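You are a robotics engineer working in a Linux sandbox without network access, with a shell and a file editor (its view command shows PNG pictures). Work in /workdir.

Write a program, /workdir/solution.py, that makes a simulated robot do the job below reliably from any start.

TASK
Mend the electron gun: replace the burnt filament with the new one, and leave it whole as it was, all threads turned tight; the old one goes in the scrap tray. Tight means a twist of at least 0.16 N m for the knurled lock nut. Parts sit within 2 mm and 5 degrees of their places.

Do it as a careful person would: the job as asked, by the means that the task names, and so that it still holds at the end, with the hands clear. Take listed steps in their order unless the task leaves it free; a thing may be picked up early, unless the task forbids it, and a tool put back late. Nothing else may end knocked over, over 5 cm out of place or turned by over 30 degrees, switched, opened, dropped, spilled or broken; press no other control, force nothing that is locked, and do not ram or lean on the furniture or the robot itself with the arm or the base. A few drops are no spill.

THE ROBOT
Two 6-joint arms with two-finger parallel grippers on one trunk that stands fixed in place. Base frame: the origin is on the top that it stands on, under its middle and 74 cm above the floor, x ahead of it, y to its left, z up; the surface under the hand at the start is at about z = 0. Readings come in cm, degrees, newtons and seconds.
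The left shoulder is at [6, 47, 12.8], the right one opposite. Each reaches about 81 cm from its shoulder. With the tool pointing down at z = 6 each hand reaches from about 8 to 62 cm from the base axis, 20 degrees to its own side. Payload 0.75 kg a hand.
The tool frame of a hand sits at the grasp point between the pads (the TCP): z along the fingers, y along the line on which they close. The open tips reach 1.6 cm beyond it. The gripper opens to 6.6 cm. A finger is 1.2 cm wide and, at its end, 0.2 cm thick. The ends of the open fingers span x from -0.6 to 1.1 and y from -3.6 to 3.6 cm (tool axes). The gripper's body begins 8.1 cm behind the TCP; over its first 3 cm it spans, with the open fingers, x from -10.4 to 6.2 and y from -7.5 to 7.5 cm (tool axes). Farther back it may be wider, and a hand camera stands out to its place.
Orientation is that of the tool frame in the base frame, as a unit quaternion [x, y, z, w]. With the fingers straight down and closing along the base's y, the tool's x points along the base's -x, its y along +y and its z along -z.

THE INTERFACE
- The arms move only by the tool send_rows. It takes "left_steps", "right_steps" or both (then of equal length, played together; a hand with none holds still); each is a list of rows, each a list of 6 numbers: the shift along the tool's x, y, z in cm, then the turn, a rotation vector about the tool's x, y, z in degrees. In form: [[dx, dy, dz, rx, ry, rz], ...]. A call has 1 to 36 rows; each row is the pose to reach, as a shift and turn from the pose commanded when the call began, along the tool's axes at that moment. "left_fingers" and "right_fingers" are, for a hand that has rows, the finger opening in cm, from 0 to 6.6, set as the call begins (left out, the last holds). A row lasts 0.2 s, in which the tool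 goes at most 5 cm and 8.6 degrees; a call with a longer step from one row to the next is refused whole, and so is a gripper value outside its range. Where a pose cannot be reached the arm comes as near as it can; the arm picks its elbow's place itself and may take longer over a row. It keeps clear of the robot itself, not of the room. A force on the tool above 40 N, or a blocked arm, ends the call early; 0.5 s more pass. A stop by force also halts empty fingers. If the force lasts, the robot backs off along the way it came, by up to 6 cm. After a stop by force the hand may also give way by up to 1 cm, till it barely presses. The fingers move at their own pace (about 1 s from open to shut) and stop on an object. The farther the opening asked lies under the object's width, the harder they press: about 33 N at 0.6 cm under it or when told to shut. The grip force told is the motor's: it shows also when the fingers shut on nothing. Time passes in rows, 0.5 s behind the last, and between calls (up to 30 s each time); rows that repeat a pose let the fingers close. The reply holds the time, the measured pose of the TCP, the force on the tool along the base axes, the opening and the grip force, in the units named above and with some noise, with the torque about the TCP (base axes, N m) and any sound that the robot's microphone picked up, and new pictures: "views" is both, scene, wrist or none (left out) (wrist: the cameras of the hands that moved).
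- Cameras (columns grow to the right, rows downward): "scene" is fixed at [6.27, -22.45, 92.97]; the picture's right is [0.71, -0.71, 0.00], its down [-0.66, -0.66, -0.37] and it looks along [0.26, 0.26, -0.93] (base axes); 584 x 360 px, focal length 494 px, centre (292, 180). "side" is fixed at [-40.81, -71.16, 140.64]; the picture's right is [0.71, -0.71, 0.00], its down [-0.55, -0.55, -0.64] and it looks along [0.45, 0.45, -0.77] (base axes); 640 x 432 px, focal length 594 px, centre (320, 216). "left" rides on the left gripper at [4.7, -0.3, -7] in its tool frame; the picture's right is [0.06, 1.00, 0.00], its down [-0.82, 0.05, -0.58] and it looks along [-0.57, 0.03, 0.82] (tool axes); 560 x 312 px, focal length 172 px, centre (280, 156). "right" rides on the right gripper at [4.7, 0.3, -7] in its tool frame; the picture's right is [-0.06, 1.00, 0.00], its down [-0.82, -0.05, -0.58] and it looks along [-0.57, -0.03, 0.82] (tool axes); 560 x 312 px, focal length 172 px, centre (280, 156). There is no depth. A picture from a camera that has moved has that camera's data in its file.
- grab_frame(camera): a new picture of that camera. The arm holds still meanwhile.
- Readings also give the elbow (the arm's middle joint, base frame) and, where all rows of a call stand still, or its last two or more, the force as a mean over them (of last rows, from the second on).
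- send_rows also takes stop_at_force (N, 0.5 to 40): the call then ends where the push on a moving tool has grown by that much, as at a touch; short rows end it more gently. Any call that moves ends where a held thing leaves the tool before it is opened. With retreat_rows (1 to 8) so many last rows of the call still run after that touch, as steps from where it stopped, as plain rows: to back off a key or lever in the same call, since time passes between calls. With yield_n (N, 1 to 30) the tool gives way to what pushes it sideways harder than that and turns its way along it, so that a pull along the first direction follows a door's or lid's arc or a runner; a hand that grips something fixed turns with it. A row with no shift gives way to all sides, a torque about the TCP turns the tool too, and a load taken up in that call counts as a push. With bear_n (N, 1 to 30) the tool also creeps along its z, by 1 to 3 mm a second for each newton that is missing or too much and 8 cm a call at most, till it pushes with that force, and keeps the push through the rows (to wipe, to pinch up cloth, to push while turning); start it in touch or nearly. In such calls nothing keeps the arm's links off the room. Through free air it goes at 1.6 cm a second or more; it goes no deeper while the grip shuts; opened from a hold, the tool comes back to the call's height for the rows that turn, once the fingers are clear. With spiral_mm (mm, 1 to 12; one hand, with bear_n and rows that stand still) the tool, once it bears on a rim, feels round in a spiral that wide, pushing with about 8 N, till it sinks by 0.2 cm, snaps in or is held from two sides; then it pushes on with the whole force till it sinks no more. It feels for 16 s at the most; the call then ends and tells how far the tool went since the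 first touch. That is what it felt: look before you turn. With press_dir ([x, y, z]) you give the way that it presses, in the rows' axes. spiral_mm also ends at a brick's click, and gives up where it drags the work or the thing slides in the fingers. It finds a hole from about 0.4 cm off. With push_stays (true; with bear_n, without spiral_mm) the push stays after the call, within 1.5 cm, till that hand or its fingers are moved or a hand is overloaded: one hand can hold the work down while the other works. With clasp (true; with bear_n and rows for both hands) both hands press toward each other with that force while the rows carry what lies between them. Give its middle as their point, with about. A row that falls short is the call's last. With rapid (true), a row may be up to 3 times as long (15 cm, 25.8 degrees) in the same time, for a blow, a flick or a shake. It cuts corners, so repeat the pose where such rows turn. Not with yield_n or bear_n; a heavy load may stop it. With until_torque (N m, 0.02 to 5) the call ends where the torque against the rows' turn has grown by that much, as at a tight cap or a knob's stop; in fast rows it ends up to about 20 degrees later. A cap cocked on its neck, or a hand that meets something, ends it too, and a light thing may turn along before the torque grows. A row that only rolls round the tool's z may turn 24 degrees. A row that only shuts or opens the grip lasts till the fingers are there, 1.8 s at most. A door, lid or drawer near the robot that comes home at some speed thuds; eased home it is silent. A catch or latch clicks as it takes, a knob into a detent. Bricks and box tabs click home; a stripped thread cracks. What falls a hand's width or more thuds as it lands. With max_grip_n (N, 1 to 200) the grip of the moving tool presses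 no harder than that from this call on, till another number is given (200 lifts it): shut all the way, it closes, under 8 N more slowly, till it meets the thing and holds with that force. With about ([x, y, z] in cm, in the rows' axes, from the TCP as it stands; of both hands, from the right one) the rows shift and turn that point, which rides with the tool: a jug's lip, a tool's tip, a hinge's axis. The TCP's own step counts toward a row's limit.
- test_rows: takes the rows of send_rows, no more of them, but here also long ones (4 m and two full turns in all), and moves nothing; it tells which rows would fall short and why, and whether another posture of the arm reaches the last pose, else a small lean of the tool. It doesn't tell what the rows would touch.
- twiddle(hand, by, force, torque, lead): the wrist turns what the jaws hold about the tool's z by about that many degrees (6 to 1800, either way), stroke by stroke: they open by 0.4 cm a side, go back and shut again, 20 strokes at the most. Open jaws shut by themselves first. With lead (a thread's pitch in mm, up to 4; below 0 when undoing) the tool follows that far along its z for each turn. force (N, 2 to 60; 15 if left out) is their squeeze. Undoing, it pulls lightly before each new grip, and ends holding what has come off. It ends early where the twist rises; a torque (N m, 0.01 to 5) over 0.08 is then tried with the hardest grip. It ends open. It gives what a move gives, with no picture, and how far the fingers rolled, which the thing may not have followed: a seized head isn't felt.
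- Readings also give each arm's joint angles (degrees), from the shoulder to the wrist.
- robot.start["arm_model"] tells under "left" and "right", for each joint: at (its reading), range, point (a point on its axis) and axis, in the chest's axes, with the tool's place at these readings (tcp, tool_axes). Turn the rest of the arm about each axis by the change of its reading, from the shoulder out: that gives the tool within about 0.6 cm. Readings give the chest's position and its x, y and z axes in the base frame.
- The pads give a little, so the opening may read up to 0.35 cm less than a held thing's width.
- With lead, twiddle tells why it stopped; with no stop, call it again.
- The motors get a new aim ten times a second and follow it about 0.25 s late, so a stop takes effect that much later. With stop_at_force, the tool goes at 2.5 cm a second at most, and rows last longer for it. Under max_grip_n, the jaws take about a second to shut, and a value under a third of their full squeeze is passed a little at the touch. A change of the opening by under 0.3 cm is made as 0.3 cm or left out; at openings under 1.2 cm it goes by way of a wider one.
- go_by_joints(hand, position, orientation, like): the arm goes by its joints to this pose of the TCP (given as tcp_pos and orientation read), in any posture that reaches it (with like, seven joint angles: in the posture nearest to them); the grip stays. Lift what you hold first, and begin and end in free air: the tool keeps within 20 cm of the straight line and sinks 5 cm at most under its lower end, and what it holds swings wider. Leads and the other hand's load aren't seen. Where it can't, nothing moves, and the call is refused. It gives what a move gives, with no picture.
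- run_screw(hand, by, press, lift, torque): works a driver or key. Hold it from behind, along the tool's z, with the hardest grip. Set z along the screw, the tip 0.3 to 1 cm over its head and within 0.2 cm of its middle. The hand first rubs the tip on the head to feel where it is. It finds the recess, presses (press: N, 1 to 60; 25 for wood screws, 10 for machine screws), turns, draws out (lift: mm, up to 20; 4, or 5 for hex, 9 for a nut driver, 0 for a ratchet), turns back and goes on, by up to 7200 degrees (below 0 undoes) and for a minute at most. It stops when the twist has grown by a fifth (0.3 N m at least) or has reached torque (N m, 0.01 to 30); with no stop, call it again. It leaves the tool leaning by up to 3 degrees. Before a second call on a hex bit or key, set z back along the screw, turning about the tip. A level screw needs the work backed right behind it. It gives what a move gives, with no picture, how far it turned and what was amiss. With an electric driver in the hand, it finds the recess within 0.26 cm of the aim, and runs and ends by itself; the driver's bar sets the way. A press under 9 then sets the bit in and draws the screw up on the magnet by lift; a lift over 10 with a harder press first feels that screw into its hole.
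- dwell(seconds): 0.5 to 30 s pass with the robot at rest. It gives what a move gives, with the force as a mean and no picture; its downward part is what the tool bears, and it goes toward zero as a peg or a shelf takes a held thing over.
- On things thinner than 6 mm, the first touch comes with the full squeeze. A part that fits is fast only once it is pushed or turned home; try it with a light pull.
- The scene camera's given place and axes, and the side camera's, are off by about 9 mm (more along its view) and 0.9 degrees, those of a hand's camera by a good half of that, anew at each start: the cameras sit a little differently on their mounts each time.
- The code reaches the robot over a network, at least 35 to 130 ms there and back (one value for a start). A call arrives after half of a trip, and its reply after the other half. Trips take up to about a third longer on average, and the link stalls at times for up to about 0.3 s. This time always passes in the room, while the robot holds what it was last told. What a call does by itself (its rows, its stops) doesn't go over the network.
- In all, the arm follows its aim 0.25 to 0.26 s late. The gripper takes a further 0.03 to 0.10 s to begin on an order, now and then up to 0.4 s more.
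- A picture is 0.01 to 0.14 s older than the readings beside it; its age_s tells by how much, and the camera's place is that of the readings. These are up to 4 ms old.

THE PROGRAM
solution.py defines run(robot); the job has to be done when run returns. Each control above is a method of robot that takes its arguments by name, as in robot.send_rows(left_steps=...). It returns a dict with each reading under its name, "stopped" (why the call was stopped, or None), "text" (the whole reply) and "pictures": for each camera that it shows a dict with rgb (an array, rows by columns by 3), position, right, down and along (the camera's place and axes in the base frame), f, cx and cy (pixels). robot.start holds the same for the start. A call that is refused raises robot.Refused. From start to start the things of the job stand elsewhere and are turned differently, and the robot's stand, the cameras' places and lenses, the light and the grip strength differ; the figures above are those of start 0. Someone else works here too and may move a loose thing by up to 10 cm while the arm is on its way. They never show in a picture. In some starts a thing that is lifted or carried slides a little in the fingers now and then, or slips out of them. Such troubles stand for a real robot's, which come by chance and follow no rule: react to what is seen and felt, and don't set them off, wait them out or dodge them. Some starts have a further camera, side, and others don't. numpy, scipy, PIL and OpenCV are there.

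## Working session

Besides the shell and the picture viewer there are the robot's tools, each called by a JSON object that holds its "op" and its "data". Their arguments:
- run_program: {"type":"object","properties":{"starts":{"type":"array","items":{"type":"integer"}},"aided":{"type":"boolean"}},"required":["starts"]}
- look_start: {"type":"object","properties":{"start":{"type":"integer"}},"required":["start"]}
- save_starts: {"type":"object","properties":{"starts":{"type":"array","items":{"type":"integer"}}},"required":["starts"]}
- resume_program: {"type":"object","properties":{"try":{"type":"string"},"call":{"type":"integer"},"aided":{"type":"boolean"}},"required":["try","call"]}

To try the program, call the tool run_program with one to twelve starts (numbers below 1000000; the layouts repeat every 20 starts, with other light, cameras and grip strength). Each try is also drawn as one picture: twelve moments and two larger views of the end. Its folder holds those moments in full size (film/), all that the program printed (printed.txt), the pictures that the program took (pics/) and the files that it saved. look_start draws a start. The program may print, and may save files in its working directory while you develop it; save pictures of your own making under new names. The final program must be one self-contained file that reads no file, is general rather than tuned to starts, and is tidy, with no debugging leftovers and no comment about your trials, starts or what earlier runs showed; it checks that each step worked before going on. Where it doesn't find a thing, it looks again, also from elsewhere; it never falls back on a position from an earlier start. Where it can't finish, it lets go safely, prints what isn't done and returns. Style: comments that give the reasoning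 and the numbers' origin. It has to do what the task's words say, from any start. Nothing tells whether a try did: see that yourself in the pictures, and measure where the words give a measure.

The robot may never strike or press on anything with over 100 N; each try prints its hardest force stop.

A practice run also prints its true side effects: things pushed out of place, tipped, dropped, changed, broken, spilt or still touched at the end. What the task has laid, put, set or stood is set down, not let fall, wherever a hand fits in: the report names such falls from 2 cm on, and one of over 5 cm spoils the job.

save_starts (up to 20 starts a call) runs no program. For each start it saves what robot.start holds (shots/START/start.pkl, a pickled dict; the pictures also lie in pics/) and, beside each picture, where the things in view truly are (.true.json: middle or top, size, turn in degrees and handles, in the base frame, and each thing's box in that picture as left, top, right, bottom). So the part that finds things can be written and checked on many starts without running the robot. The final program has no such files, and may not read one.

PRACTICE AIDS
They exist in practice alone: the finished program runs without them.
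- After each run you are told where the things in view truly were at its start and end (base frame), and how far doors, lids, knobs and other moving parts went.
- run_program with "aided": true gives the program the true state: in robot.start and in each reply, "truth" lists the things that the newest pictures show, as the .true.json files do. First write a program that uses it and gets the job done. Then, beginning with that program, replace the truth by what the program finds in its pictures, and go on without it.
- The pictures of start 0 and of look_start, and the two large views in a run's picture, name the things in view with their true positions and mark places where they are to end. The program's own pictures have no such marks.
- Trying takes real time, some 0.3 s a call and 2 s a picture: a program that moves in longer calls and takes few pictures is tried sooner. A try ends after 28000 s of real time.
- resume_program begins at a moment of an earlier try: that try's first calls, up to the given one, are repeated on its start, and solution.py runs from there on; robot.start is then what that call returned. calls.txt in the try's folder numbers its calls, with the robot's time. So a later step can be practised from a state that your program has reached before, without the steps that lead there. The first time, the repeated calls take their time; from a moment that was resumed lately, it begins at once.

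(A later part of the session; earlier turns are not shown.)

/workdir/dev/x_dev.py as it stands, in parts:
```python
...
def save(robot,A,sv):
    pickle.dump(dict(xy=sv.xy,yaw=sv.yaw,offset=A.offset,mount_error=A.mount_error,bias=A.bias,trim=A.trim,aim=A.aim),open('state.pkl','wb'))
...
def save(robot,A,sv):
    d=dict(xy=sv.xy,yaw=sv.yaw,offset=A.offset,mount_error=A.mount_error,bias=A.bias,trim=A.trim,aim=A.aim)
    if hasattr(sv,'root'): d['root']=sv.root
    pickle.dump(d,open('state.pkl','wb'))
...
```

View /workdir/pics/ends_062.png

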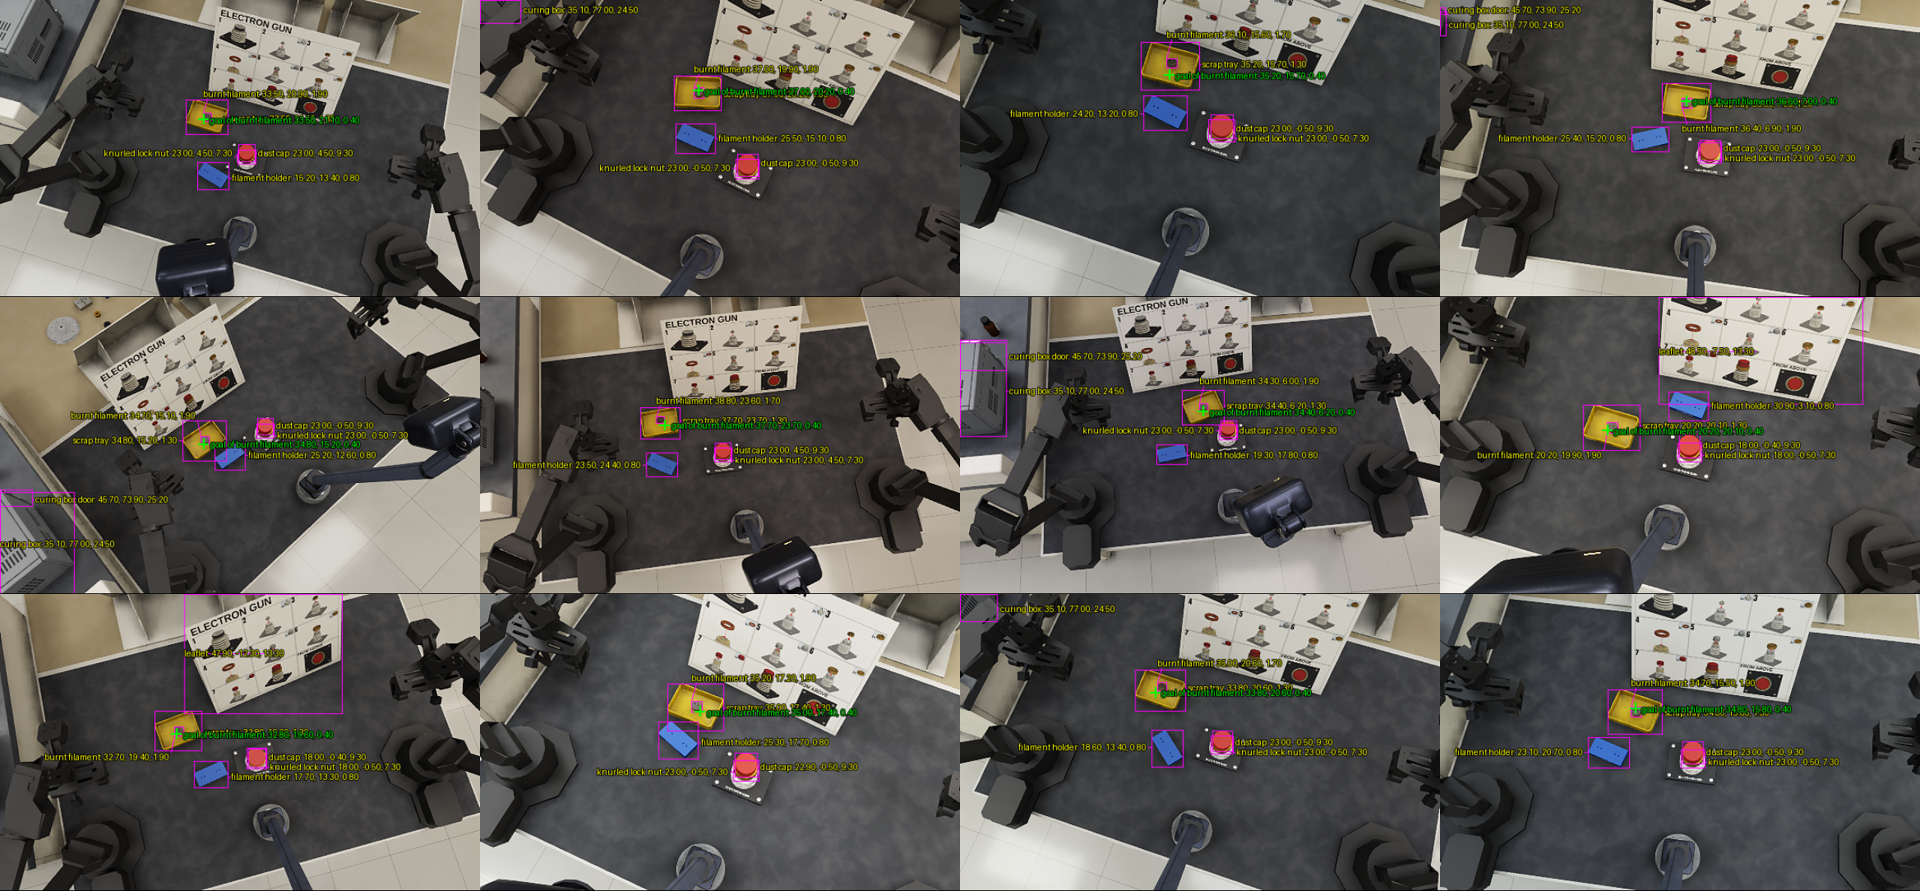

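```bash
cd /workdir; python3 - <<'E'
from PIL import Image
ns=[413,416,465,517]
W=Image.new('RGB',(4*400,480))
for i,n in enumerate(ns):
    W.paste(Image.open(f'runs/062_start30012/pics/{n}_right.png').crop((200,20,360,212)).resize((400,480),Image.LANCZOS),(i*400,0))
W.save('pics/inside_30012.png')
E
python3 -m py_compile solution.py && rm -rf __pycache__; awk 'length>120' solution.py | wc -l; grep -nE "open\(|pickle|truth|#D|note\(|tag\(" solution.py; grep -n "print(" solution.py; grep -niE "#.*(trial|earlier run|start [0-9])" solution.py; sed -n 1,12p solution.py
```

```text
0
1936:                print(f"Hitch: {trouble}.")
1961:            print(f"Stopped, as {trouble}. Not done: {'; '.join(name for name, *_ in steps[count:])}.")
1964:    print("The gun is mended.")
import contextlib
import itertools

import cv2
import numpy as np
from scipy import ndimage
from scipy.optimize import least_squares
from scipy.spatial.transform import Rotation

UP = np.array([0.0, 0.0, 1.0])
DOWN = np.diag([-1.0, 1.0, -1.0])   # tool axes with the fingers down, closing along y
TIP = 1.6                           # the fingertips reach this far beyond the TCP
```

View /workdir/pics/inside_30012.png

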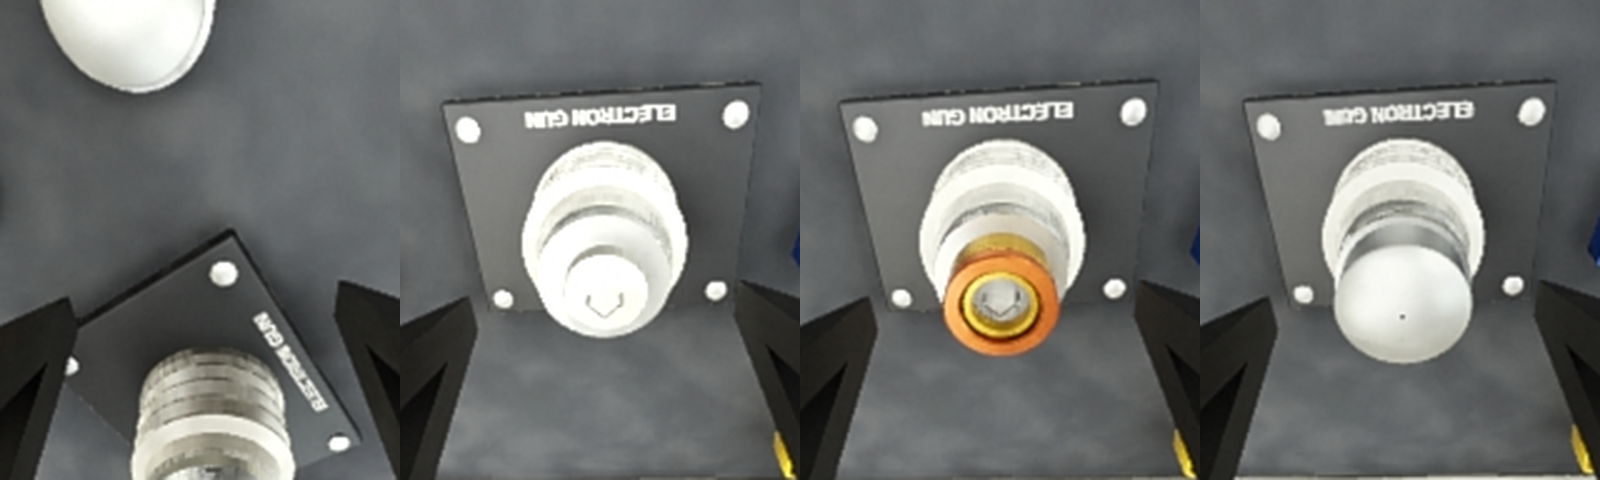

